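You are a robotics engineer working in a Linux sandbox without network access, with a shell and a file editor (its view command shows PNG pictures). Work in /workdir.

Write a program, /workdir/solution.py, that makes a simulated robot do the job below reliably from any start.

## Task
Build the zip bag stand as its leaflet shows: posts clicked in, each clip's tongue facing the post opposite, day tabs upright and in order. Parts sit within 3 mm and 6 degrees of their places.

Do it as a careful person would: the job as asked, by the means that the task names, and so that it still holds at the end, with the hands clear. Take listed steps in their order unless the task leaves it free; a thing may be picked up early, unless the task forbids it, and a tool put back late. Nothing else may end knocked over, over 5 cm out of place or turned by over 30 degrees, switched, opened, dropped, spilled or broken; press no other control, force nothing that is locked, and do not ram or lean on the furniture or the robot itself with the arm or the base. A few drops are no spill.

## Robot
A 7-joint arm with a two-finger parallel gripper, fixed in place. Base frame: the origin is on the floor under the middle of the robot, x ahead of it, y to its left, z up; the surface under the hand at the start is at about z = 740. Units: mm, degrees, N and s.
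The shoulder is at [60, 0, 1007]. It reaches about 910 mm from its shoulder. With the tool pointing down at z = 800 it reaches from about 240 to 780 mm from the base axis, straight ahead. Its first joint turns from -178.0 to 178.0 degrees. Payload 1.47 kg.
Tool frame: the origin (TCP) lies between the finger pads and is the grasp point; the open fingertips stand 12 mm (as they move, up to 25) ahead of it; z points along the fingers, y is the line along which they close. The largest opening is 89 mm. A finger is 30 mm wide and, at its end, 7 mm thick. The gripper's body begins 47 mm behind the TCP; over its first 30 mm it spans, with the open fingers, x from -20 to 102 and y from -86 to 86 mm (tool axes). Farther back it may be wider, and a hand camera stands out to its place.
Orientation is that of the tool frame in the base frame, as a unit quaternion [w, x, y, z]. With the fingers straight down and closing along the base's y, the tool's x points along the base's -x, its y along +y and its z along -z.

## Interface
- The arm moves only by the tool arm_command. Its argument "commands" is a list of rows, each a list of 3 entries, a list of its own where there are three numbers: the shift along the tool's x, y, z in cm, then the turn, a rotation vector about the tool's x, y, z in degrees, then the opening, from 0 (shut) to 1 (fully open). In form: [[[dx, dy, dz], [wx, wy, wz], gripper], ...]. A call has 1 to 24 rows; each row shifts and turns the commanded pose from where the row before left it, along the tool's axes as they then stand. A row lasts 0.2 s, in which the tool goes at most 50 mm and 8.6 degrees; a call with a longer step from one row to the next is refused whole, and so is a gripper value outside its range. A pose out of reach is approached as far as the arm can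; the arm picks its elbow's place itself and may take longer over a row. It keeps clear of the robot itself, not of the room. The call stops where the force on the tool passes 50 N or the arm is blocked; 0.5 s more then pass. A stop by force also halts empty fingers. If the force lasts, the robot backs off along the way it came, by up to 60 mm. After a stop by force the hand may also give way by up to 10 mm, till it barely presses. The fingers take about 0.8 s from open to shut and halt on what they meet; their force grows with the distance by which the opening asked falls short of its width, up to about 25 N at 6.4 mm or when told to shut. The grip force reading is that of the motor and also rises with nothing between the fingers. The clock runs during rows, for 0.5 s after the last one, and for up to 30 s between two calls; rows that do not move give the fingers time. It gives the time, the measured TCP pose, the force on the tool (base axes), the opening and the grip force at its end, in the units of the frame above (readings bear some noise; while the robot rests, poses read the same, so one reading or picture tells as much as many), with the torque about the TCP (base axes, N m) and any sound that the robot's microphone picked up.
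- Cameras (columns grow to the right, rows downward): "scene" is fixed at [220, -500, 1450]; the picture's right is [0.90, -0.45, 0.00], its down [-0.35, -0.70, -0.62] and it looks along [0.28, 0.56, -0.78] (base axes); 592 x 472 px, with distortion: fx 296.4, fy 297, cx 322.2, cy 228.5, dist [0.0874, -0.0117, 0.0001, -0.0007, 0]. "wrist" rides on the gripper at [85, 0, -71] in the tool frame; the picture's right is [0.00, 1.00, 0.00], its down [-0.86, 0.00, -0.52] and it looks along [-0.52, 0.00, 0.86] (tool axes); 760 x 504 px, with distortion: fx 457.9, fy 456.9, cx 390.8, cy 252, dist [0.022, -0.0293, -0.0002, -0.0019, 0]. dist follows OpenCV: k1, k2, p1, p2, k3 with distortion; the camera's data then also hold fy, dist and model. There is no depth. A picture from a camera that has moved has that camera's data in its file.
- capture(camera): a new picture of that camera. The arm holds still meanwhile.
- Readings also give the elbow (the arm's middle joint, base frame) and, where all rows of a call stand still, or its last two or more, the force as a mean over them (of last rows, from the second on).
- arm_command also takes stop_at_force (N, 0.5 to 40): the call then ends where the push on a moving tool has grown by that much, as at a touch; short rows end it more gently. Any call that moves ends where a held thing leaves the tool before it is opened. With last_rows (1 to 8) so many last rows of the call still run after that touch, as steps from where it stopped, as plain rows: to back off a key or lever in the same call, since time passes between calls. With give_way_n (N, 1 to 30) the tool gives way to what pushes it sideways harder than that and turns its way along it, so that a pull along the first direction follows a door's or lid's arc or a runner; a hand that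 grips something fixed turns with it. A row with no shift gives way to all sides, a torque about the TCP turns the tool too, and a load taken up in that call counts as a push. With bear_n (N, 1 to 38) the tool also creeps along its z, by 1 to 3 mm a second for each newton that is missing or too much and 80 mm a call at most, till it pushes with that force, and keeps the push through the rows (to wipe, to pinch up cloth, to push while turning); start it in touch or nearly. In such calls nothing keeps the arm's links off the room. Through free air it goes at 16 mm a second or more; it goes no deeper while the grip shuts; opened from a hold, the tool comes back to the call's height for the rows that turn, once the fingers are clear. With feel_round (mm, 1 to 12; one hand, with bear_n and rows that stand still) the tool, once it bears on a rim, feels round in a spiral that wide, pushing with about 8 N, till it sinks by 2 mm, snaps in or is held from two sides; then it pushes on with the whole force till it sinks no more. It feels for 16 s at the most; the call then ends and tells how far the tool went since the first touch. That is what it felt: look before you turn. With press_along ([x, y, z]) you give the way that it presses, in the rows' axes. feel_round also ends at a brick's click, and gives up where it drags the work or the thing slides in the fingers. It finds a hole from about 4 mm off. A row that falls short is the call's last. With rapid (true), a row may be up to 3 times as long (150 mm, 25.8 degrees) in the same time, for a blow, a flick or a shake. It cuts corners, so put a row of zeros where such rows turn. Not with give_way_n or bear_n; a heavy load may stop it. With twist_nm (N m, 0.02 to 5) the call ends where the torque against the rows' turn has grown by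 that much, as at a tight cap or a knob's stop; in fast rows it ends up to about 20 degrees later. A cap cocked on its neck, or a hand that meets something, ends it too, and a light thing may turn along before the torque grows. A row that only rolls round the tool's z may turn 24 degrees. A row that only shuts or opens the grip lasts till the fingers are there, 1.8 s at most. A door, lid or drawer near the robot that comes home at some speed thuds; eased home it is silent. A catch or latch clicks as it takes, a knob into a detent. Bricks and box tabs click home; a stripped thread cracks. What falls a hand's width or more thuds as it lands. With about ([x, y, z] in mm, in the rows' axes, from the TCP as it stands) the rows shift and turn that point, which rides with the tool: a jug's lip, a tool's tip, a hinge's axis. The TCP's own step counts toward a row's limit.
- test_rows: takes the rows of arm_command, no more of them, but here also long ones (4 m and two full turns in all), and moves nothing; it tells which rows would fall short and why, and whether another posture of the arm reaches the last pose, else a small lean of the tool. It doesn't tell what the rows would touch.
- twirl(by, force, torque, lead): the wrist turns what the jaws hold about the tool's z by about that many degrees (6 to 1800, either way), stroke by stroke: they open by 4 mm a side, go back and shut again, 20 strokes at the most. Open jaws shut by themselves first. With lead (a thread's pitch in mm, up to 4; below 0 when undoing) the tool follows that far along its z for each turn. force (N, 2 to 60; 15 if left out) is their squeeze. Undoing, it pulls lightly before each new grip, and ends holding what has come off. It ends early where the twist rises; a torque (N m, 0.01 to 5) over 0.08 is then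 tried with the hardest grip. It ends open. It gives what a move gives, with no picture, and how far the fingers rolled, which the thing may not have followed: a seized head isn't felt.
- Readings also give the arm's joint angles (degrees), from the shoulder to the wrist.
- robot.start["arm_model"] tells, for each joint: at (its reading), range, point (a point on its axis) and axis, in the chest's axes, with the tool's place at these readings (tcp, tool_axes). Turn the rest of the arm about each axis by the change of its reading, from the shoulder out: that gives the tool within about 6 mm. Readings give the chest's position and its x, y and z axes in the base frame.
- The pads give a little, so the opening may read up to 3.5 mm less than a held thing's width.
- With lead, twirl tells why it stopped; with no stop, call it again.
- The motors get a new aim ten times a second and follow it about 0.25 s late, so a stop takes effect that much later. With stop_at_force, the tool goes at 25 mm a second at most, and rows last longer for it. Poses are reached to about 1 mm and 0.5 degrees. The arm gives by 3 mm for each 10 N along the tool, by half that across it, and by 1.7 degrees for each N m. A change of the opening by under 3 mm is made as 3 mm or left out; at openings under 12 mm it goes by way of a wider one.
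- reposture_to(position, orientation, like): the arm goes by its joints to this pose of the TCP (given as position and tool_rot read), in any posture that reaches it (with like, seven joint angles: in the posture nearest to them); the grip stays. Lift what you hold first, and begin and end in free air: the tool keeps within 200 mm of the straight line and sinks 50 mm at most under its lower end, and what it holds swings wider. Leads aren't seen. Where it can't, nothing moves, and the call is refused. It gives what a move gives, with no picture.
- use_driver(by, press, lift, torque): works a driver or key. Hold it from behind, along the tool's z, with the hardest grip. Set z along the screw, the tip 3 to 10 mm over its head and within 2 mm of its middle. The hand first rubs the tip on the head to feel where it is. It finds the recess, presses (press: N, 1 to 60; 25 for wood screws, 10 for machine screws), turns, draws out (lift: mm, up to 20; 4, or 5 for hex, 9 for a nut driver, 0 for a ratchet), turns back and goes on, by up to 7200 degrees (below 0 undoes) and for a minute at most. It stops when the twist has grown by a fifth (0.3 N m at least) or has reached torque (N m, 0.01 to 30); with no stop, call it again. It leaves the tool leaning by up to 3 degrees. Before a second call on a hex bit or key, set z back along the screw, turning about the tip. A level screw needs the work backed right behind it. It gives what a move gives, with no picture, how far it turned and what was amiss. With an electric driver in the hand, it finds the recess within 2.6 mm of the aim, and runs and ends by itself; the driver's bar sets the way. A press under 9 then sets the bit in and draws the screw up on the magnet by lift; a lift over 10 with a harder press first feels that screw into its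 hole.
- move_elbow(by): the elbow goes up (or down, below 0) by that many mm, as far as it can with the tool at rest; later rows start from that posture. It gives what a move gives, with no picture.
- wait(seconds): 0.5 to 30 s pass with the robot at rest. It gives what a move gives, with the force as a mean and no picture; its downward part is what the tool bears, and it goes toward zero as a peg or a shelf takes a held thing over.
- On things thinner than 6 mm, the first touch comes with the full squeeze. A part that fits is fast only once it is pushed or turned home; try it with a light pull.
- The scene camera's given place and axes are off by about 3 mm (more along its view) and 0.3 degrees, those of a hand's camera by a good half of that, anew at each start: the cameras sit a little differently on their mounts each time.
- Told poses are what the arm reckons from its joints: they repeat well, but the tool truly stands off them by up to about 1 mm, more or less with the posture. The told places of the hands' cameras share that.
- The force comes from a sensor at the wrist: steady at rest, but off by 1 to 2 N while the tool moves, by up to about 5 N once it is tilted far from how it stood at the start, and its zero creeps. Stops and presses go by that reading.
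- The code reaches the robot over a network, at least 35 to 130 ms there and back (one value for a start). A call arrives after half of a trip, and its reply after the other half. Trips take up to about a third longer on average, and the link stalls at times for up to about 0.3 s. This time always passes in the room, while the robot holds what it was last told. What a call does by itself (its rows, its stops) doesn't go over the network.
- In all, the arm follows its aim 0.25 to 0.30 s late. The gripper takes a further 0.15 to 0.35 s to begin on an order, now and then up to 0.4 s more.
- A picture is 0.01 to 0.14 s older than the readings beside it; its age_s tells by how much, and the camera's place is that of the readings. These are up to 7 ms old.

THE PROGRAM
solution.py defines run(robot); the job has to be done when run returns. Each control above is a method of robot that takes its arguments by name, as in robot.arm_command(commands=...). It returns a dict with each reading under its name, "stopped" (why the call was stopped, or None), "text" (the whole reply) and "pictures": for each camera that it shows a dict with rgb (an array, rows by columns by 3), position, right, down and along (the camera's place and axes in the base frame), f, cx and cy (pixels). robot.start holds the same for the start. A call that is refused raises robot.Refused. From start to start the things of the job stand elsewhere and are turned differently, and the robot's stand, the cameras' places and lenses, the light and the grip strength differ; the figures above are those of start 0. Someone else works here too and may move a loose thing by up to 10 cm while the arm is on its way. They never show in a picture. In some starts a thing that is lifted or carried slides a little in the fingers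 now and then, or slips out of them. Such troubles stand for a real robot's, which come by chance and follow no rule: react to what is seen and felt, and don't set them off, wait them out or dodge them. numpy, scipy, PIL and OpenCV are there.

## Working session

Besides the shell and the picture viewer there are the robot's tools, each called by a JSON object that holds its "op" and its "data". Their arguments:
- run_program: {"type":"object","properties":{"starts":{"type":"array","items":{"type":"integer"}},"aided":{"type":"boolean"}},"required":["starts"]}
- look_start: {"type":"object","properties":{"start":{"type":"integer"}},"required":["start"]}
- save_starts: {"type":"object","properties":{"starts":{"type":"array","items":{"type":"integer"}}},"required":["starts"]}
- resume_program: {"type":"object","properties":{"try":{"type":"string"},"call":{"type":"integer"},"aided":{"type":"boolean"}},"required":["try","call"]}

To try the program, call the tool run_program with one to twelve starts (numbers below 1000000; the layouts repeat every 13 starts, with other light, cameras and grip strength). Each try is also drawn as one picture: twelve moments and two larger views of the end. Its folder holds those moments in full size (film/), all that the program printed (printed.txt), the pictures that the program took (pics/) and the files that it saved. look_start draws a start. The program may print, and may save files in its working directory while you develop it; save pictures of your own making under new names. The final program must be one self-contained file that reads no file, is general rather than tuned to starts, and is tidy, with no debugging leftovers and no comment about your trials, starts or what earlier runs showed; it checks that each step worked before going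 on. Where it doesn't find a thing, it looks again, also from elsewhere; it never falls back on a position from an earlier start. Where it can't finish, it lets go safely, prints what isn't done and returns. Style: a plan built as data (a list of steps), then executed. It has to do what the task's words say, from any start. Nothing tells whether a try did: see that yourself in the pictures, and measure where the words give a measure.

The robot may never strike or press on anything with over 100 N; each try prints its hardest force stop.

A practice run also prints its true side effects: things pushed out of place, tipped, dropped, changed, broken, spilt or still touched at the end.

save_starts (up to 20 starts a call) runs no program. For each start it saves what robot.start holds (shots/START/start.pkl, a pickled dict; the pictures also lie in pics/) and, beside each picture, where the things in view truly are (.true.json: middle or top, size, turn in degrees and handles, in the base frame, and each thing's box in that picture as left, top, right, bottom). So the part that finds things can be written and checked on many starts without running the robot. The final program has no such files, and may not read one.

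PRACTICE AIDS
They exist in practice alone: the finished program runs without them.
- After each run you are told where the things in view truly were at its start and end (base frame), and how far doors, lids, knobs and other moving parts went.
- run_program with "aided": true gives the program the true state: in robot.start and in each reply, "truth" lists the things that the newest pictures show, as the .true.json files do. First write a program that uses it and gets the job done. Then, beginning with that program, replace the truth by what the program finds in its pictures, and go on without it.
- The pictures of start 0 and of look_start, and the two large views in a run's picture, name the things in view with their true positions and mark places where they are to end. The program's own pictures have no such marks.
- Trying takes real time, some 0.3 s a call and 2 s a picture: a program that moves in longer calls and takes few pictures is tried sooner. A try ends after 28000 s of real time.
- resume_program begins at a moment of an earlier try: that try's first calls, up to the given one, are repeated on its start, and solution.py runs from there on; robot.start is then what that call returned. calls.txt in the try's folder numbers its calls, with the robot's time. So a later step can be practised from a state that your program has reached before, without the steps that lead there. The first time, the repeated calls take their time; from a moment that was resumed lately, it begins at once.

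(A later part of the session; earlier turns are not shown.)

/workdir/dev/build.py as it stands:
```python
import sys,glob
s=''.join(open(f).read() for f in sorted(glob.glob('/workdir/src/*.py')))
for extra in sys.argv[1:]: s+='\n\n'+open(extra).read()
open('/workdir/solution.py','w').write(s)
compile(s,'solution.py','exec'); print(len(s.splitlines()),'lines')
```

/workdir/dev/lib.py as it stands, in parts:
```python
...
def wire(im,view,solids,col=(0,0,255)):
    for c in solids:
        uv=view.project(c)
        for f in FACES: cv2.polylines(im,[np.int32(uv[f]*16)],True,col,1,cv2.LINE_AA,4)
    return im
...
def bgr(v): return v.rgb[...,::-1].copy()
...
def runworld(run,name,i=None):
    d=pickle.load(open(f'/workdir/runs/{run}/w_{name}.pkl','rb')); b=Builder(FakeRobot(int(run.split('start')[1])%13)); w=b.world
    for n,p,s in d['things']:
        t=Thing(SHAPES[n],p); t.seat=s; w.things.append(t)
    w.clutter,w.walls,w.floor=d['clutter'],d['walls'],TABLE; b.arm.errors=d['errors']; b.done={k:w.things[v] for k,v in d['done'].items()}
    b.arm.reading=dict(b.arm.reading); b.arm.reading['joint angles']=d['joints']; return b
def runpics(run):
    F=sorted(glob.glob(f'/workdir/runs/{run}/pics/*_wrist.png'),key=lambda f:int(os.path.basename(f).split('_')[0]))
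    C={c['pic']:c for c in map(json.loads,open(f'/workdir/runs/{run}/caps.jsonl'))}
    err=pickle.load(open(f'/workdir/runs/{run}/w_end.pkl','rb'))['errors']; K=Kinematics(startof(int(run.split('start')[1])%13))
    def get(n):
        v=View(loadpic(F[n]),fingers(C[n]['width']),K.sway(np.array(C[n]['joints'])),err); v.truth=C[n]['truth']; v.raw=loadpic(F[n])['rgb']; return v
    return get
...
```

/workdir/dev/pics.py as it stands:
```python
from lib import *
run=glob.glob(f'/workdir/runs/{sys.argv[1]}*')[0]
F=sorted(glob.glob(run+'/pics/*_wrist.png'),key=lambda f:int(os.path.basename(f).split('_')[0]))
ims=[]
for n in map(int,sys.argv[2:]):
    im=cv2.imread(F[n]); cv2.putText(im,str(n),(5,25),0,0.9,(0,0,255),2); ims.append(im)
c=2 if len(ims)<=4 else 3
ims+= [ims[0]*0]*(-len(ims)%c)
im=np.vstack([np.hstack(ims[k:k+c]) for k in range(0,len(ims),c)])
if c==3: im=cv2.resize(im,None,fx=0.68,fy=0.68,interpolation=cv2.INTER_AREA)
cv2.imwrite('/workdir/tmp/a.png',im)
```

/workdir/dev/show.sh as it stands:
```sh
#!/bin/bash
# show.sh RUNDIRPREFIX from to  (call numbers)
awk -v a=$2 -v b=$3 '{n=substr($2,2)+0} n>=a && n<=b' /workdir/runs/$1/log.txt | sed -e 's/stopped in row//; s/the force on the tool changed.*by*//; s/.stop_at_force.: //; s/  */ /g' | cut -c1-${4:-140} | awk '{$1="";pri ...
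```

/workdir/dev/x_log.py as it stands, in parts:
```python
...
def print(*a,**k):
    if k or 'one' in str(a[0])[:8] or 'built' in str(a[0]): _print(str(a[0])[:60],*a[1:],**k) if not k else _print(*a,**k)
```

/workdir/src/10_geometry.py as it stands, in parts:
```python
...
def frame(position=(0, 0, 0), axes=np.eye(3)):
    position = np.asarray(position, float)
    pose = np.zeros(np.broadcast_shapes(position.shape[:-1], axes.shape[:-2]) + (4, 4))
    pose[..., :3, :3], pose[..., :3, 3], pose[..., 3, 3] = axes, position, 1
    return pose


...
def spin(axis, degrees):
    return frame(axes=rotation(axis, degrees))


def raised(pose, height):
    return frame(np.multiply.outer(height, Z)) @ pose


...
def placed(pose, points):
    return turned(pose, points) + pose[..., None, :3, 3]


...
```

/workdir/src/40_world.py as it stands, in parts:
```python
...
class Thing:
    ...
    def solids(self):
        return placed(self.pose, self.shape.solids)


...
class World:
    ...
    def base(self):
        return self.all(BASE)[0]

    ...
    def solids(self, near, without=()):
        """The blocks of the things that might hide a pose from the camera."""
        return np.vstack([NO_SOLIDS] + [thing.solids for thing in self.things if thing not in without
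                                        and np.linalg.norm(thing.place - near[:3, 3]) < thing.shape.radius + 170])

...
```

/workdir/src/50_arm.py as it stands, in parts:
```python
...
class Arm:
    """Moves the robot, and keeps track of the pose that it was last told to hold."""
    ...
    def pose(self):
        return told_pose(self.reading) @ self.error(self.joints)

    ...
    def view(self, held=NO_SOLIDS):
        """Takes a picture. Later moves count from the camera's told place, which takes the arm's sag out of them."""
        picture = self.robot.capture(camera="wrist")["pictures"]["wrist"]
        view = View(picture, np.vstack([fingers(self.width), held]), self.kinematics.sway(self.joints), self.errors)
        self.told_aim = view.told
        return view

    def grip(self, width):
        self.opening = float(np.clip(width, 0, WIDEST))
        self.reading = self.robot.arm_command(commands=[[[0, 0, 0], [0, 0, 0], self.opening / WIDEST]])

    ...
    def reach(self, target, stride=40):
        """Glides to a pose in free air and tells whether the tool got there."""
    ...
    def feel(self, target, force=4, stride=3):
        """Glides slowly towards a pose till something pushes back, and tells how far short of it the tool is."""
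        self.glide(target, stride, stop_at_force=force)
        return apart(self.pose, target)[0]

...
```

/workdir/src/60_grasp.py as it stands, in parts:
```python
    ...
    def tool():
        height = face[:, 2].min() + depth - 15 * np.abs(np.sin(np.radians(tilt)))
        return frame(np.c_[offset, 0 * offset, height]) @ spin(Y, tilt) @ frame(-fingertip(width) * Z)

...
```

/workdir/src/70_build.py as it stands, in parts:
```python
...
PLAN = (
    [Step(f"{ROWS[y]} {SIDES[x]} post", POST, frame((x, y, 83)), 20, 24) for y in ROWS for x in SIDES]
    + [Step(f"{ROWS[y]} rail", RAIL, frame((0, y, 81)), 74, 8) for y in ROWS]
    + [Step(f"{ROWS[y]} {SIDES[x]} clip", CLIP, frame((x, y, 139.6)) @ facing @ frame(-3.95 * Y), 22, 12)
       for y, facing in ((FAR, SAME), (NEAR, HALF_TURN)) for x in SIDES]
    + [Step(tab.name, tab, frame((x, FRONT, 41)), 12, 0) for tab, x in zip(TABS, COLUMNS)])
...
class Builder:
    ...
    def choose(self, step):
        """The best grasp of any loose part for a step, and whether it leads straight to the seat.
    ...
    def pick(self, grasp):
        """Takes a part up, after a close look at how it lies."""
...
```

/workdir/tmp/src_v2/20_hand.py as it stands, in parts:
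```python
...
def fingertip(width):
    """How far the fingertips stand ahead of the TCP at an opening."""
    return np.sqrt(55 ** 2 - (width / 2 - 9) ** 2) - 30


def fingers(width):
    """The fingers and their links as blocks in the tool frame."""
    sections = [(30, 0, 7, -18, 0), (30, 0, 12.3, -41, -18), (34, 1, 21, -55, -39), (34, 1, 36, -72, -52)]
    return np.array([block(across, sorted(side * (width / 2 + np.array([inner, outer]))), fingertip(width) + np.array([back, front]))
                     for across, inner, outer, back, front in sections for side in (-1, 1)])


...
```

{"op": "run_program", "data": {"starts": [0,5,6,11,16,23,25], "aided": true}}

```text
start 0: the program ran to its end; ended at 901 s after 486 calls; force stops 0; side effects: none; picture: runs/017_start0/film.png
truly, at the start (base frame, mm): grey rail middle [718.0, -132.0, 747.0], turned -91.0 degrees; grey rail middle [769.0, -171.0, 747.0], turned -89.0 degrees; green bag clip middle [567.0, -364.0, 753.0], turned -13.0 degrees; green bag clip middle [754.0, -400.0, 753.0], turned 47.0 degrees; green bag clip middle [596.0, -498.0, 753.0], turned -105.0 degrees; green bag clip middle [640.0, -375.0, 753.0], turned 146.0 degrees; green bag clip middle [512.0, -417.0, 753.0], turned -169.0 degrees; green bag clip middle [420.0, -298.0, 753.0], turned 96.0 degrees; yellow day tab middle [735.0, 95.0, 769.0], turned -90.0 degrees; red day tab middle [773.0, 95.0, 769.0], turned -90.0 degrees; blue day tab middle [697.0, 95.0, 769.0], turned -90.0 degrees; white post middle [699.0, 188.0, 749.0], turned -174.0 degrees; white post middle [471.0, 62.0, 749.0], turned -150.0 degrees; white post middle [545.0, 62.0, 813.0], turned 87.0 degrees; white post middle [387.0,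 174.0, 749.0], turned 180.0 degrees; white post middle [438.0, -158.0, 749.0], turned 30.0 degrees
truly, at the end (base frame, mm): grey rail middle [746.0, -149.0, 752.0], turned -91.0 degrees; grey rail middle [770.0, -171.0, 747.0], turned -90.0 degrees; green bag clip middle [616.0, -171.0, 771.0], turned 6.0 degrees; green bag clip middle [754.0, -400.0, 753.0], turned 47.0 degrees; green bag clip middle [596.0, -498.0, 753.0], turned -105.0 degrees; green bag clip middle [721.0, -155.0, 753.0], turned -94.0 degrees; green bag clip middle [602.0, -143.0, 771.0], turned -4.0 degrees; green bag clip middle [634.0, -67.0, 771.0], turned 52.0 degrees; yellow day tab middle [728.0, 90.0, 769.0], turned -92.0 degrees; red day tab middle [540.0, -83.0, 766.0], turned -129.0 degrees; blue day tab middle [697.0, 95.0, 769.0], turned -90.0 degrees; white post middle [699.0, 188.0, 749.0], turned -174.0 degrees; white post middle [599.0, -1.0, 766.0], turned -5.0 degrees; white post middle [617.0, 50.0, 774.0], turned -144.0 degrees; white post middle [387.0, 174.0, 749.0], turned 180.0 degrees; white post middle [445.0, -132.0, 749.0], turned 81.0 degrees
The stand is built.

start 5: the program ran to its end; ended at 953 s after 513 calls; force stops 0; side effects: none; picture: runs/017_start5/film.png
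truly, at the start (base frame, mm): grey rail middle [721.0, -257.0, 747.0], turned -84.0 degrees; grey rail middle [775.0, -250.0, 747.0], turned -90.0 degrees; green bag clip middle [712.0, -423.0, 753.0], turned 174.0 degrees; green bag clip middle [621.0, -538.0, 753.0], turned 108.0 degrees; green bag clip middle [466.0, -289.0, 753.0], turned -143.0 degrees; green bag clip middle [771.0, -460.0, 753.0], turned -96.0 degrees; green bag clip middle [460.0, -385.0, 753.0], turned 167.0 degrees; green bag clip middle [505.0, -555.0, 753.0], turned -178.0 degrees; yellow day tab middle [735.0, 38.0, 769.0], turned -114.0 degrees; red day tab middle [770.0, 23.0, 769.0], turned -114.0 degrees; blue day tab middle [700.0, 54.0, 769.0], turned -114.0 degrees; white post middle [457.0, -205.0, 749.0], turned 30.0 degrees; white post middle [367.0, 33.0, 749.0], turned -19.0 degrees; white post middle [473.0, -30.0, 749.0], turned 44.0 degrees; white post middle [438.0, -81.0, 749.0], turned 47.0 degrees; white post middle [757.0, -64.0, 749.0], turned -110.0 degrees
truly, at the end (base frame, mm): grey rail middle [728.0, -245.0, 747.0], turned -92.0 degrees; grey rail middle [776.0, -250.0, 747.0], turned -90.0 degrees; green bag clip middle [723.0, -246.0, 767.0], turned -99.0 degrees; green bag clip middle [621.0, -538.0, 753.0], turned 108.0 degrees; green bag clip middle [750.0, -275.0, 753.0], turned -173.0 degrees; green bag clip middle [771.0, -460.0, 753.0], turned -96.0 degrees; green bag clip middle [470.0, -327.0, 753.0], turned -42.0 degrees; green bag clip middle [611.0, -238.0, 772.0], turned -115.0 degrees; yellow day tab middle [654.0, -179.0, 760.0], turned 6.0 degrees; red day tab middle [602.0, -156.0, 760.0], turned -104.0 degrees; blue day tab middle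 [662.0, -87.0, 763.0], turned -95.0 degrees; white post middle [457.0, -205.0, 749.0], turned 30.0 degrees; white post middle [367.0, 33.0, 749.0], turned -19.0 degrees; white post middle [677.0, -36.0, 751.0], turned -58.0 degrees; white post middle [685.0, -59.0, 764.0], turned 117.0 degrees; white post middle [592.0, 79.0, 749.0], turned -100.0 degrees
The stand is built.

start 6: the program ran to its end; ended at 950 s after 539 calls; force stops 0; side effects: none; picture: runs/017_start6/film.png
truly, at the start (base frame, mm): grey rail middle [715.0, -157.0, 747.0], turned -89.0 degrees; grey rail middle [774.0, -199.0, 747.0], turned -86.0 degrees; green bag clip middle [372.0, -373.0, 753.0], turned 8.0 degrees; green bag clip middle [600.0, -454.0, 753.0], turned 8.0 degrees; green bag clip middle [458.0, -231.0, 753.0], turned -55.0 degrees; green bag clip middle [391.0, -439.0, 753.0], turned 64.0 degrees; green bag clip middle [561.0, -380.0, 753.0], turned 81.0 degrees; green bag clip middle [459.0, -295.0, 753.0], turned -50.0 degrees; yellow day tab middle [735.0, 95.0, 769.0], turned -90.0 degrees; red day tab middle [773.0, 95.0, 769.0], turned -90.0 degrees; blue day tab middle [697.0, 95.0, 769.0], turned -90.0 degrees; white post middle [899.0, 120.0, 749.0], turned 162.0 degrees; white post middle [729.0, 187.0, 749.0], turned -129.0 degrees; white post middle [497.0, 146.0, 749.0], turned -3.0 degrees; white post middle [539.0, 212.0, 749.0], turned -115.0 degrees; white post middle [392.0, 86.0, 749.0], turned -173.0 degrees
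truly, at the end (base frame, mm): grey rail middle [751.0, -154.0, 747.0], turned -86.0 degrees; grey rail middle [776.0, -199.0, 747.0], turned -86.0 degrees; green bag clip middle [372.0, -373.0, 753.0], turned 8.0 degrees; green bag clip middle [600.0, -454.0, 753.0], turned 8.0 degrees; green bag clip middle [615.0, -31.0, 771.0], turned 16.0 degrees; green bag clip middle [391.0, -439.0, 753.0], turned 64.0 degrees; green bag clip middle [561.0, -380.0, 753.0], turned 81.0 degrees; green bag clip middle [472.0, -285.0, 753.0], turned -88.0 degrees; yellow day tab middle [658.0, 46.0, 763.0], turned -90.0 degrees; red day tab middle [610.0, -103.0, 780.0], turned -122.0 degrees; blue day tab middle [580.0, -201.0, 760.0], turned -91.0 degrees; white post middle [899.0, 120.0, 749.0], turned 162.0 degrees; white post middle [729.0, 187.0, 749.0], turned -129.0 degrees; white post middle [615.0, -223.0, 823.0], turned 90.0 degrees; white post middle [539.0, 212.0, 749.0], turned -115.0 degrees; white post middle [653.0, -35.0, 823.0], turned 90.0 degrees
The stand is built.

start 11: the program ran to its end; ended at 1062 s after 566 calls; force stops 0; side effects: none; picture: runs/017_start11/film.png
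truly, at the start (base frame, mm): grey rail middle [713.0, -134.0, 747.0], turned -93.0 degrees; grey rail middle [780.0, -71.0, 747.0], turned -98.0 degrees; green bag clip middle [612.0, -373.0, 753.0], turned 178.0 degrees; green bag clip middle [466.0, -157.0, 753.0], turned -111.0 degrees; green bag clip middle [489.0, -334.0, 753.0], turned 133.0 degrees; green bag clip middle [462.0, -270.0, 753.0], turned -96.0 degrees; green bag clip middle [636.0, -426.0, 753.0], turned 127.0 degrees; green bag clip middle [749.0, -337.0, 753.0], turned -16.0 degrees; yellow day tab middle [701.0, 129.0, 769.0], turned -84.0 degrees; red day tab middle [738.0, 133.0, 769.0], turned -84.0 degrees; blue day tab middle [663.0, 125.0, 769.0], turned -84.0 degrees; white post middle [599.0, 205.0, 752.0], turned -92.0 degrees; white post middle [547.0, 257.0, 749.0], turned -84.0 degrees; white post middle [789.0, 150.0, 805.0], turned -148.0 degrees; white post middle [386.0, -87.0, 749.0], turned 165.0 degrees; white post middle [865.0, 220.0, 749.0], turned -157.0 degrees
truly, at the end (base frame, mm): grey rail middle [747.0, -59.0, 747.0], turned -94.0 degrees; grey rail middle [781.0, -71.0, 747.0], turned -97.0 degrees; green bag clip middle [612.0, -373.0, 753.0], turned 178.0 degrees; green bag clip middle [412.0, -163.0, 753.0], turned 1.0 degrees; green bag clip middle [592.0, -9.0, 771.0], turned -33.0 degrees; green bag clip middle [613.0, -138.0, 772.0], turned -178.0 degrees; green bag clip middle [636.0, -426.0, 753.0], turned 127.0 degrees; green bag clip middle [749.0, -337.0, 753.0], turned -16.0 degrees; yellow day tab middle [699.0, 129.0, 769.0], turned -83.0 degrees; red day tab middle [722.0, 117.0, 769.0], turned -88.0 degrees; blue day tab middle [588.0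, -99.0, 770.0], turned -90.0 degrees; white post middle [599.0, 205.0, 752.0], turned -92.0 degrees; white post middle [784.0, 136.0, 750.0], turned -40.0 degrees; white post middle [653.0, 15.0, 823.0], turned -89.0 degrees; white post middle [653.0, -100.0, 823.0], turned 90.0 degrees; white post middle [865.0, 220.0, 749.0], turned -157.0 degrees
The stand is built.

start 16: the program ran to its end; ended at 1045 s after 654 calls; force stops 0; side effects: none; picture: runs/017_start16/film.png
truly, at the start (base frame, mm): grey rail middle [719.0, -257.0, 747.0], turned -87.0 degrees; grey rail middle [787.0, -281.0, 747.0], turned -92.0 degrees; green bag clip middle [534.0, -490.0, 753.0], turned -80.0 degrees; green bag clip middle [327.0, -423.0, 753.0], turned 160.0 degrees; green bag clip middle [403.0, -216.0, 753.0], turned 99.0 degrees; green bag clip middle [661.0, -479.0, 753.0], turned 34.0 degrees; green bag clip middle [438.0, -161.0, 753.0], turned 130.0 degrees; green bag clip middle [481.0, -560.0, 753.0], turned -18.0 degrees; yellow day tab middle [735.0, -5.0, 769.0], turned -90.0 degrees; red day tab middle [773.0, -5.0, 769.0], turned -90.0 degrees; blue day tab middle [697.0, -5.0, 769.0], turned -90.0 degrees; white post middle [651.0, -62.0, 805.0], turned -101.0 degrees; white post middle [776.0, 89.0, 749.0], turned 81.0 degrees; white post middle [347.0, -18.0, 749.0], turned -121.0 degrees; white post middle [530.0, 95.0, 750.0], turned 57.0 degrees; white post middle [753.0, -78.0, 749.0], turned -104.0 degrees
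truly, at the end (base frame, mm): grey rail middle [710.0, -259.0, 747.0], turned -81.0 degrees; grey rail middle [749.0, -292.0, 747.0], turned -75.0 degrees; green bag clip middle [534.0, -490.0, 753.0], turned -80.0 degrees; green bag clip middle [327.0, -423.0, 753.0], turned 160.0 degrees; green bag clip middle [403.0, -216.0, 753.0], turned 99.0 degrees; green bag clip middle [661.0, -479.0, 753.0], turned 34.0 degrees; green bag clip middle [436.0, -162.0, 753.0], turned 128.0 degrees; yellow day tab middle [735.0, -5.0, 769.0], turned -90.0 degrees; red day tab middle [773.0, -5.0, 769.0], turned -90.0 degrees; blue day tab middle [697.0, -5.0, 769.0], turned -90.0 degrees; white post middle [656.0, -135.0, 823.0], turned -91.0 degrees; white post middle [559.0, -249.0, 823.0], turned 89.0 degrees; white post middle [560.0, -134.0, 823.0], turned 89.0 degrees; white post middle [655.0, -250.0, 823.0], turned 89.0 degrees; white post middle [654.0, -365.0, 823.0], turned 90.0 degrees; white post middle [558.0, -364.0, 823.0], turned 90.0 degrees
Not done: back rail, front rail, back left clip, back middle

start 23: the program ran to its end; ended at 1344 s after 699 calls; force stops 0; side effects: none; picture: runs/017_start23/film.png
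truly, at the start (base frame, mm): grey rail middle [707.0, -150.0, 747.0], turned -90.0 degrees; grey rail middle [756.0, -158.0, 747.0], turned -89.0 degrees; green bag clip middle [477.0, -172.0, 753.0], turned 179.0 degrees; green bag clip middle [731.0, -474.0, 753.0], turned -133.0 degrees; green bag clip middle [638.0, -404.0, 753.0], turned -48.0 degrees; green bag clip middle [579.0, -479.0, 753.0], turned 166.0 degrees; green bag clip middle [480.0, -472.0, 753.0], turned 32.0 degrees; green bag clip middle [429.0, -268.0, 753.0], turned 49.0 degrees; yellow day tab middle [718.0, 98.0, 769.0], turned -85.0 degrees; red day tab middle [756.0, 102.0, 769.0], turned -85.0 degrees; blue day tab middle [680.0, 95.0, 769.0], turned -85.0 degrees; white post middle [553.0, 201.0, 751.0], turned -180.0 degrees; white post middle [422.0, 15.0, 749.0], turned -79.0 degrees; white post middle [836.0, 101.0, 749.0], turned 140.0 degrees; white post middle [496.0, 142.0, 753.0], turned -13.0 degrees; white post middle [816.0, 208.0, 749.0], turned 79.0 degrees
truly, at the end (base frame, mm): grey rail middle [651.0, -149.0, 821.0], turned -90.0 degrees; grey rail middle [556.0, -150.0, 821.0], turned -90.0 degrees; green bag clip middle [477.0, -172.0, 753.0], turned 179.0 degrees; green bag clip middle [731.0, -474.0, 753.0], turned -133.0 degrees; green bag clip middle [579.0, -479.0, 753.0], turned 166.0 degrees; green bag clip middle [480.0, -472.0, 753.0], turned 32.0 degrees; green bag clip middle [429.0, -268.0, 753.0], turned 49.0 degrees; yellow day tab middle [718.0, 98.0, 769.0], turned -85.0 degrees; red day tab middle [756.0, 102.0, 769.0], turned -85.0 degrees; blue day tab middle [680.0, 95.0, 769.0], turned -85.0 degrees; white post middle [652.0, -264.0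, 823.0], turned 90.0 degrees; white post middle [651.0, -34.0, 823.0], turned 90.0 degrees; white post middle [555.0, -149.0, 823.0], turned 90.0 degrees; white post middle [556.0, -264.0, 823.0], turned 91.0 degrees; white post middle [555.0, -34.0, 823.0], turned 90.0 degrees; white post middle [651.0, -149.0, 823.0], turned 90.0 degrees
Not done: back left clip, back middle clip, back right clip,

start 25: the program ran to its end; ended at 771 s after 429 calls; force stops 0; side effects: none; picture: runs/017_start25/film.png
truly, at the start (base frame, mm): grey rail middle [706.0, -244.0, 747.0], turned 92.0 degrees; grey rail middle [758.0, -52.0, 747.0], turned -90.0 degrees; green bag clip middle [588.0, -324.0, 753.0], turned -178.0 degrees; green bag clip middle [355.0, -191.0, 753.0], turned 48.0 degrees; green bag clip middle [414.0, -44.0, 753.0], turned -166.0 degrees; green bag clip middle [538.0, -422.0, 753.0], turned -62.0 degrees; green bag clip middle [469.0, -130.0, 753.0], turned 11.0 degrees; green bag clip middle [428.0, -233.0, 753.0], turned -59.0 degrees; yellow day tab middle [785.0, 187.0, 769.0], turned -71.0 degrees; red day tab middle [821.0, 199.0, 769.0], turned -71.0 degrees; blue day tab middle [749.0, 174.0, 769.0], turned -71.0 degrees; white post middle [494.0, 303.0, 805.0], turned 159.0 degrees; white post middle [707.0, -17.0, 749.0], turned 175.0 degrees; white post middle [645.0, 291.0, 749.0], turned 22.0 degrees; white post middle [308.0, 74.0, 749.0], turned 43.0 degrees; white post middle [445.0, 62.0, 749.0], turned 150.0 degrees
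truly, at the end (base frame, mm): grey rail middle [706.0, -244.0, 747.0], turned 92.0 degrees; grey rail middle [758.0, -52.0, 747.0], turned -90.0 degrees; green bag clip middle [588.0, -324.0, 753.0], turned -178.0 degrees; green bag clip middle [355.0, -191.0, 753.0], turned 48.0 degrees; green bag clip middle [414.0, -44.0, 753.0], turned -166.0 degrees; green bag clip middle [538.0, -422.0, 753.0], turned -62.0 degrees; green bag clip middle [469.0, -130.0, 753.0], turned 11.0 degrees; green bag clip middle [428.0, -233.0, 753.0], turned -59.0 degrees; yellow day tab middle [785.0, 187.0, 769.0], turned -71.0 degrees; red day tab middle [821.0, 199.0, 769.0], turned -71.0 degrees; blue day tab middle [749.0, 174.0, 769.0], turned -71.0 degrees; white post middle [653.0, 65.0, 823.0], turned -90.0 degrees; white post middle [707.0, -17.0, 749.0], turned 175.0 degrees; white post middle [645.0, 291.0, 749.0], turned 22.0 degrees; white post middle [653.0, -165.0, 823.0], turned 89.0 degrees; white post middle [653.0, -50.0, 823.0], turned 90.0 degrees
Not done: front left post, front middle post, front right po
```

```bash
cd /workdir; for r in 16 23 25; do echo == $r; grep -n "SETBACK\|left the\|====\|rescan ->\|survey ->" runs/017_start$r/log.txt | cut -d: -f2- | sed 's/  */ /g' | cut -c1-130 | uniq -f2 | head -40; done; ls runs/017_start0/pics | wc -l; wc -l runs/017_start0/caps.jsonl
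```

```text
== 16
 103.2 c86 survey -> {'post': 5} err [0.0, -0.07, -0.03, -0.01, 0.02, -0.02, 0.01, 1.42, 1.04, 1.48, 0.05, -0.15, 0.11] base [ 593
 103.2 c86 do ======== back left post cpu 64 rss 342
 174.0 c107 do ======== back middle post cpu 71 rss 342
 222.1 c129 do ======== back right post cpu 75 rss 342
 274.0 c154 do ======== front left post cpu 78 rss 342
 326.4 c182 do ======== front middle post cpu 82 rss 342
 417.6 c225 do ======== front right post cpu 86 rss 342
 417.6 c225 !! choose SETBACK no post can be taken
 524.1 c315 rescan -> {}
 524.1 c315 do ======== front right post cpu 128 rss 342
 593.3 c339 !! pick SETBACK the post is not where it was seen
 606.8 c348 rescan -> {}
 606.8 c348 do ======== front right post cpu 145 rss 342
 664.4 c370 do ======== back rail cpu 146 rss 342
 675.2 c376 !! pick SETBACK the rail is not where it was seen
 694.5 c397 rescan -> {}
 694.5 c397 do ======== back rail cpu 153 rss 342
 707.0 c401 !! pick SETBACK the rail is not where it was seen
 727.2 c422 rescan -> {}
 727.2 c422 do ======== back rail cpu 158 rss 342
 739.1 c426 !! pick SETBACK the rail is not where it was seen
 760.5 c447 rescan -> {}
 760.5 c447 do ======== back rail cpu 164 rss 342
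 773.1 c451 !! pick SETBACK the rail is not where it was seen
 795.3 c472 rescan -> {}
 795.3 c472 do ======== back rail cpu 170 rss 342
 807.1 c476 !! pick SETBACK the rail is not where it was seen
 827.6 c497 rescan -> {}
 827.6 c497 do ======== back rail cpu 175 rss 342
 839.2 c501 !! pick SETBACK the rail is not where it was seen
 858.0 c522 rescan -> {}
 858.0 c522 do ======== back rail cpu 181 rss 342
 869.8 c526 !! pick SETBACK the rail is not where it was seen
 892.0 c547 rescan -> {}
 892.0 c547 do ======== back rail cpu 187 rss 342
 904.6 c551 !! pick SETBACK the rail is not where it was seen
 925.6 c572 rescan -> {}
 925.6 c572 do ======== back rail cpu 192 rss 342
 936.9 c576 !! pick SETBACK the rail is not where it was seen
 959.7 c597 rescan -> {}
== 23
 108.2 c86 survey -> {'post': 5} err [0.0, -0.02, -0.04, -0.01, -0.09, 0.01, -0.0, -0.6, 1.13, -0.85, 0.08, 0.12, 0.09] base [ 593
 108.2 c86 do ======== back left post cpu 69 rss 328
 183.2 c111 do ======== back middle post cpu 72 rss 328
 233.0 c133 do ======== back right post cpu 75 rss 328
 281.1 c157 do ======== front left post cpu 77 rss 328
 372.2 c200 do ======== front middle post cpu 83 rss 328
 463.1 c245 do ======== front right post cpu 89 rss 328
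 463.1 c245 !! choose SETBACK no post can be taken
 567.5 c334 rescan -> {}
 567.5 c334 do ======== front right post cpu 129 rss 328
 638.4 c354 !! seat SETBACK the part did not find its seat
 640.2 c356 do ======== front right post cpu 132 rss 328
 686.5 c375 do ======== back rail cpu 132 rss 328
 734.9 c402 do ======== front rail cpu 134 rss 328
 779.5 c427 do ======== back left clip cpu 136 rss 328
 797.8 c434 !! pick SETBACK the fingers met something
 821.8 c450 rescan -> {}
 821.8 c450 do ======== back left clip cpu 151 rss 328
 847.4 c457 !! pick SETBACK the fingers met something
 871.9 c474 rescan -> {}
 871.9 c474 do ======== back left clip cpu 167 rss 328
 896.4 c481 !! pick SETBACK the fingers met something
 917.9 c498 rescan -> {}
 917.9 c498 do ======== back left clip cpu 179 rss 328
 943.0 c505 !! pick SETBACK the fingers met something
 966.0 c521 rescan -> {}
 966.0 c521 do ======== back left clip cpu 194 rss 328
 990.1 c528 !! pick SETBACK the fingers met something
1017.8 c545 rescan -> {}
1017.8 c545 do ======== back left clip cpu 211 rss 328
1043.4 c552 !! pick SETBACK the fingers met something
1067.7 c568 rescan -> {}
1067.7 c568 do ======== back left clip cpu 226 rss 328
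1092.0 c575 !! pick SETBACK the fingers met something
1116.7 c592 rescan -> {}
1116.7 c592 do ======== back left clip cpu 239 rss 328
1142.1 c599 !! pick SETBACK the fingers met something
1168.9 c616 rescan -> {}
1168.9 c616 do ======== back left clip cpu 255 rss 328
1192.4 c623 !! pick SETBACK the fingers met something
== 25
 105.3 c86 survey -> {} err [-0.0, 0.04, 0.02, -0.01, 0.01, -0.03, 0.0, 1.07, 0.11, -1.27, 0.06, -0.05, -0.02] base [594. -48.6 74
 105.3 c86 do ======== back left post cpu 63 rss 323
 184.5 c110 do ======== back middle post cpu 67 rss 323
 228.4 c132 do ======== back right post cpu 70 rss 323
 279.3 c155 do ======== front left post cpu 72 rss 323
 295.8 c163 !! pick SETBACK the fingers met something
 329.1 c184 rescan -> {}
 329.1 c184 do ======== front left post cpu 78 rss 323
 345.6 c190 !! pick SETBACK the fingers met something
 371.0 c208 rescan -> {}
 371.0 c208 do ======== front left post cpu 83 rss 323
 387.5 c214 !! pick SETBACK the fingers met something
 413.3 c231 rescan -> {}
 413.3 c231 do ======== front left post cpu 87 rss 323
 429.9 c237 !! pick SETBACK the fingers met something
 454.7 c254 rescan -> {}
 454.7 c254 do ======== front left post cpu 91 rss 323
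 471.8 c260 !! pick SETBACK the fingers met something
 498.3 c278 rescan -> {}
 498.3 c278 do ======== front left post cpu 96 rss 323
 515.6 c284 !! pick SETBACK the fingers met something
 539.7 c301 rescan -> {}
 539.7 c301 do ======== front left post cpu 100 rss 323
 556.4 c307 !! pick SETBACK the fingers met something
 581.9 c325 rescan -> {}
 581.9 c325 do ======== front left post cpu 104 rss 323
 598.0 c331 !! pick SETBACK the fingers met something
 623.8 c349 rescan -> {}
 623.8 c349 do ======== front left post cpu 109 rss 323
 641.6 c355 !! pick SETBACK the fingers met something
 665.7 c373 rescan -> {}
 665.7 c373 do ======== front left post cpu 114 rss 323
 683.2 c379 !! pick SETBACK the fingers met something
 706.9 c397 rescan -> {}
 706.9 c397 do ======== front left post cpu 118 rss 323
 723.5 c403 !! pick SETBACK the fingers met something
 747.5 c421 rescan -> {}
 747.5 c421 do ======== front left post cpu 122 rss 323
 765.0 c427 !! pick SETBACK the fingers met something
344
170 runs/017_start0/caps.jsonl
```

```bash
cd /workdir; dev/show.sh 017_start25 155 166 170; dev/show.sh 017_start25 184 191 170; echo; dev/show.sh 017_start23 427 436 170;  dev/show.sh 017_start23 450 458 170; echo; dev/show.sh 017_start16 370 377 170;  dev/show.sh 017_start16 397 402 170;dev/show.sh 017_start16 333 340 170
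```

```text
 c155 glide -> short [0.4 0.4 0.3] F[ 0. 0.1 -0.1] w31.9 {8}
 c155 is_seated -> back right post True sup 0.87 d[0.56, -0.48, -0.04] r[-0.0, 0.3, -0.1]
 c155 do ======== front left post cpu 72 rss 323
 c155 choose -> direct at [485. -0. 748.] cost 5.2 tilt 33/60 open 28/22
 c155 pick
 c156 grip -> 28.0: 28.1 F[-0.1 0.2 -0.1]
 c160 recognise -> pic 52 post sup 0.83 d[-0.32, 0.9, -0.0] r[-0.0, 0.0, 0.0]
 c162 glide -> short [ 0.4 -0.7 -0.4] F[-0.3 0.2 0.1] w28.1 {4}
 c163 glide -> short [-0.2 -0.6 -3.1] F[-0.6 0.1 0.4] w28.1 {4} STOP 5:
 c163 !! pick SETBACK the fingers met something
 c163 recover
 c165 glide -> short [-0.7 -2.2 -0.1] F[-0.3 0.1 -0.4] w28.1 {12}
 c165 rescan [[319.0, -164.0], [649.0, 166.0]]
 c166 grip -> 0.0: 0.0 F[-0.2 0.2 -0.3]
 c184 rescan -> {}
 c184 do ======== front left post cpu 78 rss 323
 c184 choose -> direct at [485. -0. 748.] cost 4.6 tilt 33/60 open 28/22
 c184 pick
 c185 grip -> 28.0: 28.1 F[-0.3 0.3 0.1]
 c187 recognise -> pic 59 post sup 0.82 d[-0.54, 0.95, -0.02] r[-0.0, 0.0, 0.1]
 c189 glide -> short [ 0.5 -0.8 -1.1] F[-0.3 0.4 -0.1] w28.1 {4}
 c190 glide -> short [ 0.5 -0.6 -3.6] F[-0.4 0.3 0.3] w28.1 {4} STOP 5:
 c190 !! pick SETBACK the fingers met something
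 c190 recover

 c427 glide -> short [ 0.1 0.4 -0.2] F[-0.3 0.2 -0.2] w23.9 {8}
 c427 is_seated -> front rail True sup 0.82 d[0.55, -0.2, -0.4] r[0.1, -0.1, 0.0]
 c427 do ======== back left clip cpu 136 rss 328
 c427 choose -> direct at [ 477. -172. 753.] cost 0.3 tilt 15/15 open 43/29
 c427 pick
 c428 grip -> 42.7: 43.2 F[-0.2 0.1 0. ]
 c431 recognise -> pic 121 clip sup 0.93 d[0.18, 0.57, -0.01] r[0.0, 0.0, 0.1]
 c433 glide -> short [-0.6 1.2 -0.4] F[-0.2 1. 0.3] w43.2 {4}
 c434 glide -> short [-0.9 1.6 -4.4] F[-0.4 1. 0.7] w42.8 {4} STOP 5:
 c434 !! pick SETBACK the fingers met something
 c434 recover
 c436 glide -> short [-0. 1.2 1.2] F[-0.2 0.8 0.2] w43.2 {12}
 c436 rescan [[312.0, -336.0], [642.0, -6.0]]
 c450 rescan -> {}
 c450 do ======== back left clip cpu 151 rss 328
 c450 choose -> direct at [ 477. -172. 753.] cost 0.3 tilt 15/15 open 43/29
 c450 pick
 c451 grip -> 42.7: 42.3 F[0.2 1.1 0.1]
 c453 glide -> short [0.1 0. 0.6] F[0.1 1. 0.4] w42.3 {5}
 c454 recognise -> pic 128 clip sup 0.93 d[0.1, 0.16, -0.05] r[0.0, 0.0, -0.1]
 c456 glide -> short [-1.3 0.6 -0.5] F[0. 0.7 0.2] w42.3 {4}
 c457 glide -> short [-1.2 0.8 -4.6] F[-0.3 0.9 0.6] w42.3 {4} STOP 5:
 c457 !! pick SETBACK the fingers met something
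 c457 recover

 c370 glide -> short [-0.8 -0.8 -0.7] F[ 0.2 0. -0.5] w32.0 {8}
 c370 is_seated -> front right post True sup 0.88 d[0.29, -0.19, 0.32] r[-0.2, 0.2, 0.1]
 c370 do ======== back rail cpu 146 rss 342
 c370 choose -> direct at [ 720. -258. 748.] cost 0.5 tilt 15/15 open 28/14
 c370 pick
 c371 grip -> 28.0: 27.9 F[ 0.1 -0.1 -0.4]
 c375 glide -> short [-0.1 0.1 -0.4] F[-0.3 -0.1 -0.4] w27.9 {5}
 c376 recognise -> pic 113 rail sup 0.00 d[0.0, 0.0, 0.0] r[0.0, 0.0, 0.0]
 c376 !! pick SETBACK the rail is not where it was seen
 c376 recover
 c397 rescan -> {}
 c397 do ======== back rail cpu 153 rss 342
 c397 choose -> direct at [ 711. -259. 747.] cost 1.5 tilt 15/15 open 28/14
 c397 pick
 c398 grip -> 28.0: 27.9 F[ 0. -0.3 -0.6]
 c400 glide -> short [ 0.8 -0.2 -0.2] F[ 0.1 -0.4 -0.4] w27.9 {5}
 c401 recognise -> pic 123 rail sup 0.00 d[0.0, 0.0, 0.0] r[0.0, 0.0, 0.0]
 c401 !! pick SETBACK the rail is not where it was seen
 c401 recover
 c333 glide -> short [-0.4 0.3 0.7] F[ 0.4 -0.1 -0.4] w33.3 {8}
 c335 glide -> short [ 1. -0.5 -1.2] F[ 0.3 -0.5 -0.6] w33.3 {8}
 c335 recognise -> pic 105 post sup 0.57 d[-0.43, 2.13, 0.04] r[0.0, -0.0, 0.9]
 c335 choose -> direct at [380. 2. 749.] cost 2.8 tilt 47/45 open 36/22
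 c335 pick
 c336 grip -> 36.0: 36.0 F[ 0.4 -0.6 -0.6]
 c339 recognise -> pic 106 post sup 0.15 d[0.74, -2.12, 0.0] r[-0.1, 7.2, -179.9]
 c339 !! pick SETBACK the post is not where it was seen
 c339 recover
```

```bash
cd /workdir/dev; cat > t31.py <<'E'
from lib import *
ims=[]
for run,n,name,k in (('017_start23',121,'back_left_clip',8),('017_start25',52,'front_left_post',3),('017_start16',113,'back_rail',6),('017_start16',123,'back_rail',6)):
    get=runpics(run); v=get(n); b=runworld(run,name); w=b.world
    g,_=b.choose(PLAN[k]); print(run,g.pick[:3,3],g.pick[:3,:3].round(2).tolist(),placed(g.pick,fingers(g.opening)[:2].reshape(-1,3))[:,2].min(),v.tool[:3,3])
    im=bgr(v); wire(im,v,g.thing.solids); wire(im,v,placed(g.pick,fingers(g.opening)[:2]),(255,0,0)); wire(im,v,w.base.solids[:1],(0,255,255)); ims.append(im)
cv2.imwrite('../tmp/a.png',np.vstack([np.hstack(ims[:2]),np.hstack(ims[2:])]))
E
python3 t31.py; ls ../runs/017_start16/pics | wc -l;  wc -l ../runs/017_start16/caps.jsonl
```

```text
017_start23 [ 476.63 -180.87  769.71] [[-0.02, -1.0, 0.02], [-0.96, 0.02, 0.27], [-0.27, -0.02, -0.96]] 742.4806744600753 [ 476.22 -183.07  838.79]
017_start25 [486.91  22.38 770.84] [[-0.09, -0.99, -0.04], [-0.84, 0.1, -0.54], [0.54, -0.01, -0.84]] 741.6210931031695 [486.73  22.63 841.65]
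017_start16 [ 721.93 -331.92  769.58] [[-0.14, 0.99, 0.04], [0.96, 0.15, -0.25], [-0.26, 0.01, -0.97]] 741.6450430963971 [ 717.7  -212.67  840.63]
017_start16 [ 721.93 -331.92  769.58] [[-0.14, 0.99, 0.04], [0.96, 0.15, -0.25], [-0.26, 0.01, -0.97]] 741.6450430963971 [ 721.99 -331.95  839.95]
450
223 ../runs/017_start16/caps.jsonl
```

View /workdir/tmp/a.png

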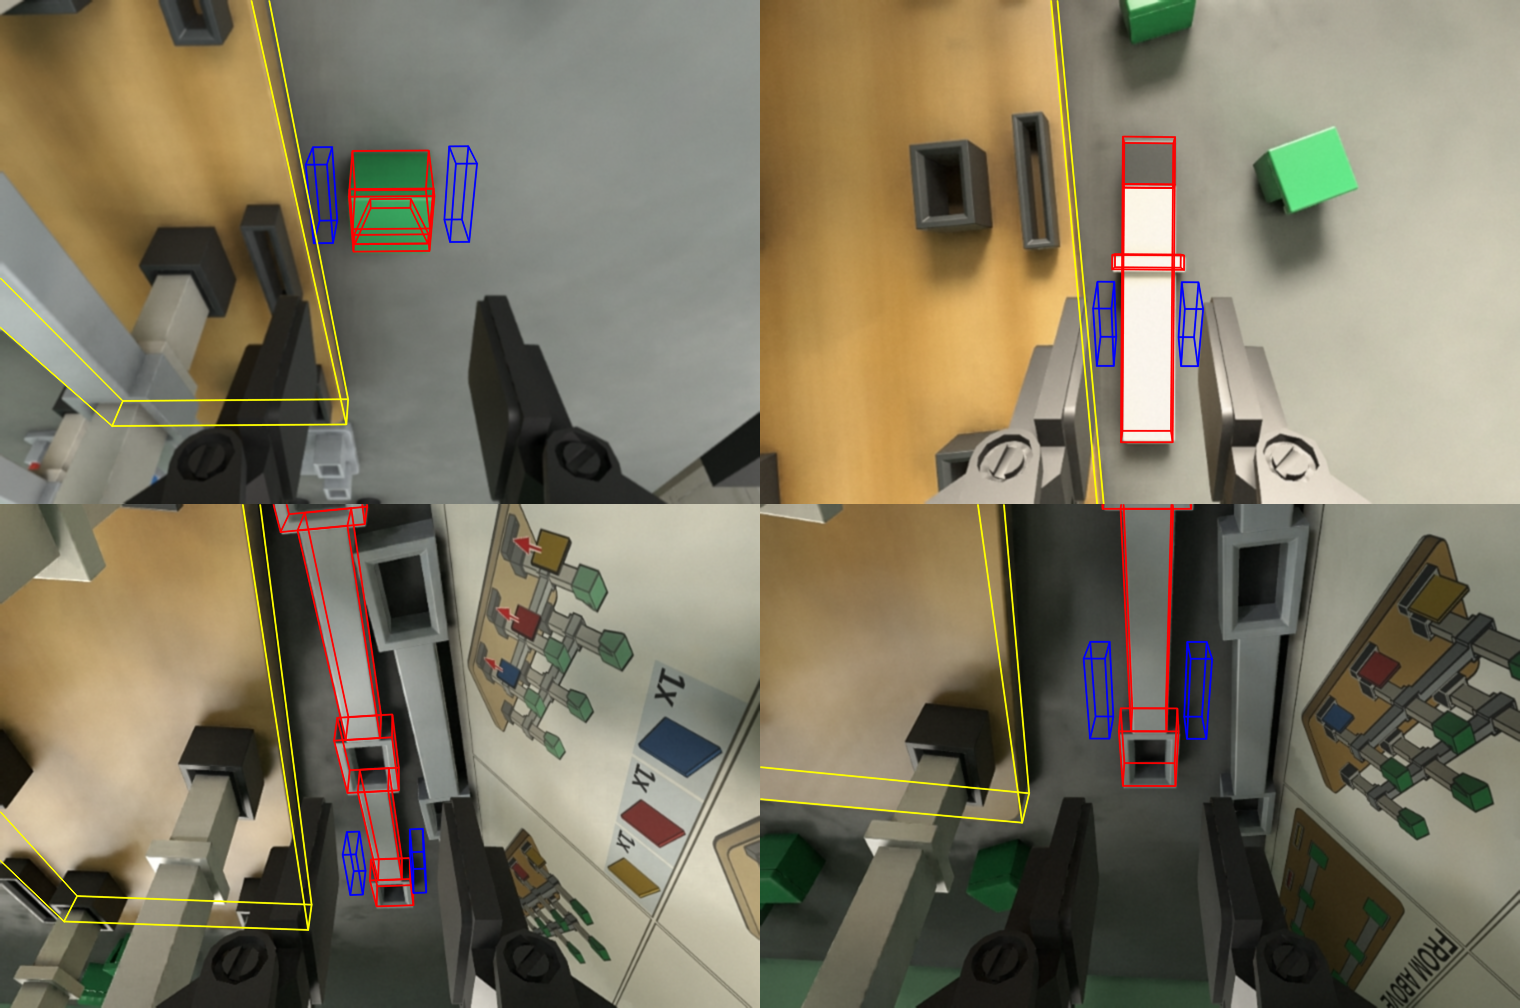

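```bash
cd /workdir; cat > dev/x_probe.py <<'E'
def run(robot):
    arm=Arm(robot); arm.grip(40)
    T=lambda x,y,z,yaw:frame((x,y,z))@spin(Z,yaw)@spin(X,180)
    arm.reach(T(480,-235,900,90))
    for d in (8.5,10,12,14,16,19,22,26):
        p=T(513-20-d,-235,741.5+fingertip(40),90)
        arm.reach(raised(p,24)); arm.view(); arm.reach(raised(p,22))
        arm.feel(p,1.5,0.6); r=arm.reading
        print('outer',d,'gap',round(513-20-arm.pose[0,3],1),'tip below top',round(758-(arm.pose[2,3]-fingertip(40)),1),r['wrist_force'],bool(r['stopped']))
        arm.reach(raised(p,24))
    arm.reach(T(480,-235,900,90)); arm.reach(T(480,-235,900,180))
    for d in (14,15.5,17,19):
        p=T(513-d,-235,741.5+fingertip(40),180)
        arm.reach(raised(p,24)); arm.view(); arm.reach(raised(p,22))
        arm.feel(p,1.5,0.6); r=arm.reading
        print('side',d,'gap',round(513-arm.pose[0,3],1),'tip below top',round(758-(arm.pose[2,3]-fingertip(40)),1),r['wrist_force'],bool(r['stopped']))
        arm.reach(raised(p,24))
    arm.reach(T(480,-235,900,180))
E
python3 dev/build.py dev/x_probe.py; cd dev; python3 pics.py 017_start16 102 103 105 106
```

```text
1692 lines
```

{"op": "run_program", "data": {"starts": [0], "aided": true}}

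```text
start 0: the program ran to its end; ended at 138 s after 73 calls; force stops 0; side effects: none; picture: runs/018_start0/film.png
truly, at the start (base frame, mm): grey rail middle [718.0, -132.0, 747.0], turned -91.0 degrees; grey rail middle [769.0, -171.0, 747.0], turned -89.0 degrees; green bag clip middle [567.0, -364.0, 753.0], turned -13.0 degrees; green bag clip middle [754.0, -400.0, 753.0], turned 47.0 degrees; green bag clip middle [596.0, -498.0, 753.0], turned -105.0 degrees; green bag clip middle [640.0, -375.0, 753.0], turned 146.0 degrees; green bag clip middle [512.0, -417.0, 753.0], turned -169.0 degrees; green bag clip middle [420.0, -298.0, 753.0], turned 96.0 degrees; yellow day tab middle [735.0, 95.0, 769.0], turned -90.0 degrees; red day tab middle [773.0, 95.0, 769.0], turned -90.0 degrees; blue day tab middle [697.0, 95.0, 769.0], turned -90.0 degrees; white post middle [699.0, 188.0, 749.0], turned -174.0 degrees; white post middle [471.0, 62.0, 749.0], turned -150.0 degrees; white post middle [545.0, 62.0, 813.0], turned 87.0 degrees; white post middle [387.0, 174.0, 749.0], turned 180.0 degrees; white post middle [438.0, -158.0, 749.0], turned 30.0 degrees
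truly, at the end (base frame, mm): grey rail middle [718.0, -132.0, 747.0], turned -91.0 degrees; grey rail middle [769.0, -171.0, 747.0], turned -89.0 degrees; green bag clip middle [567.0, -364.0, 753.0], turned -13.0 degrees; green bag clip middle [754.0, -400.0, 753.0], turned 47.0 degrees; green bag clip middle [596.0, -498.0, 753.0], turned -105.0 degrees; green bag clip middle [640.0, -375.0, 753.0], turned 146.0 degrees; green bag clip middle [512.0, -417.0, 753.0], turned -169.0 degrees; green bag clip middle [420.0, -298.0, 753.0], turned 96.0 degrees; white post middle [438.0, -157.0, 749.0], turned 30.0 degrees; white post middle [607.0, 206.0, 749.0], turned -112.0 degrees; bamboo stand base middle [593.0, -150.0, 759.0], turned -90.0 degrees; grey post holder middle [580.0, 105.0, 755.0], turned -90.0 degrees; leaflet middle [903.0, -168.0, 873.0], turned -89.0 degrees; grey tab holder middle [735.0, 95.0, 751.0], turned -90.0 degrees
outer 8.5 gap 8.7 tip below top 7.5 [-0.1, 0.1, 0.3] True
outer 10 gap 10.7 tip below top 7.2 [0.0, 0.2, 0.4] True
outer 12 gap 12.9 tip below top 7.5 [0.0, 0.1, 0.2] True
outer 14 gap 15.2 tip below top 16.0 [0.1, 0.5, 0.2] False
outer 16 gap 16.4 tip below top 16.4 [-0.1, 0.0, -0.1] False
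outer 19 gap 19.7 tip below top 16.3 [0.1, 0.1, 0.3] False
outer 22 gap 22.9 tip below top 15.8 [0.1, 0.2, 0.0] False
outer 26 gap 26.1 tip below top 16.4 [0.0, 0.2, 0.0] False
side 14 gap 14.1 tip below top -0.6 [0.1, 0.1, 0.4] True
side 15.5 gap 16.2 tip below top 16.1 [-0.1, 0.0, 0.1] False
side 17 gap 17.4 tip below top 16.9 [0.2, 0.2, 0.1] False
side 19 gap 19.5 tip below top 16.1 [0.2, 0.0, 0.2] False
```

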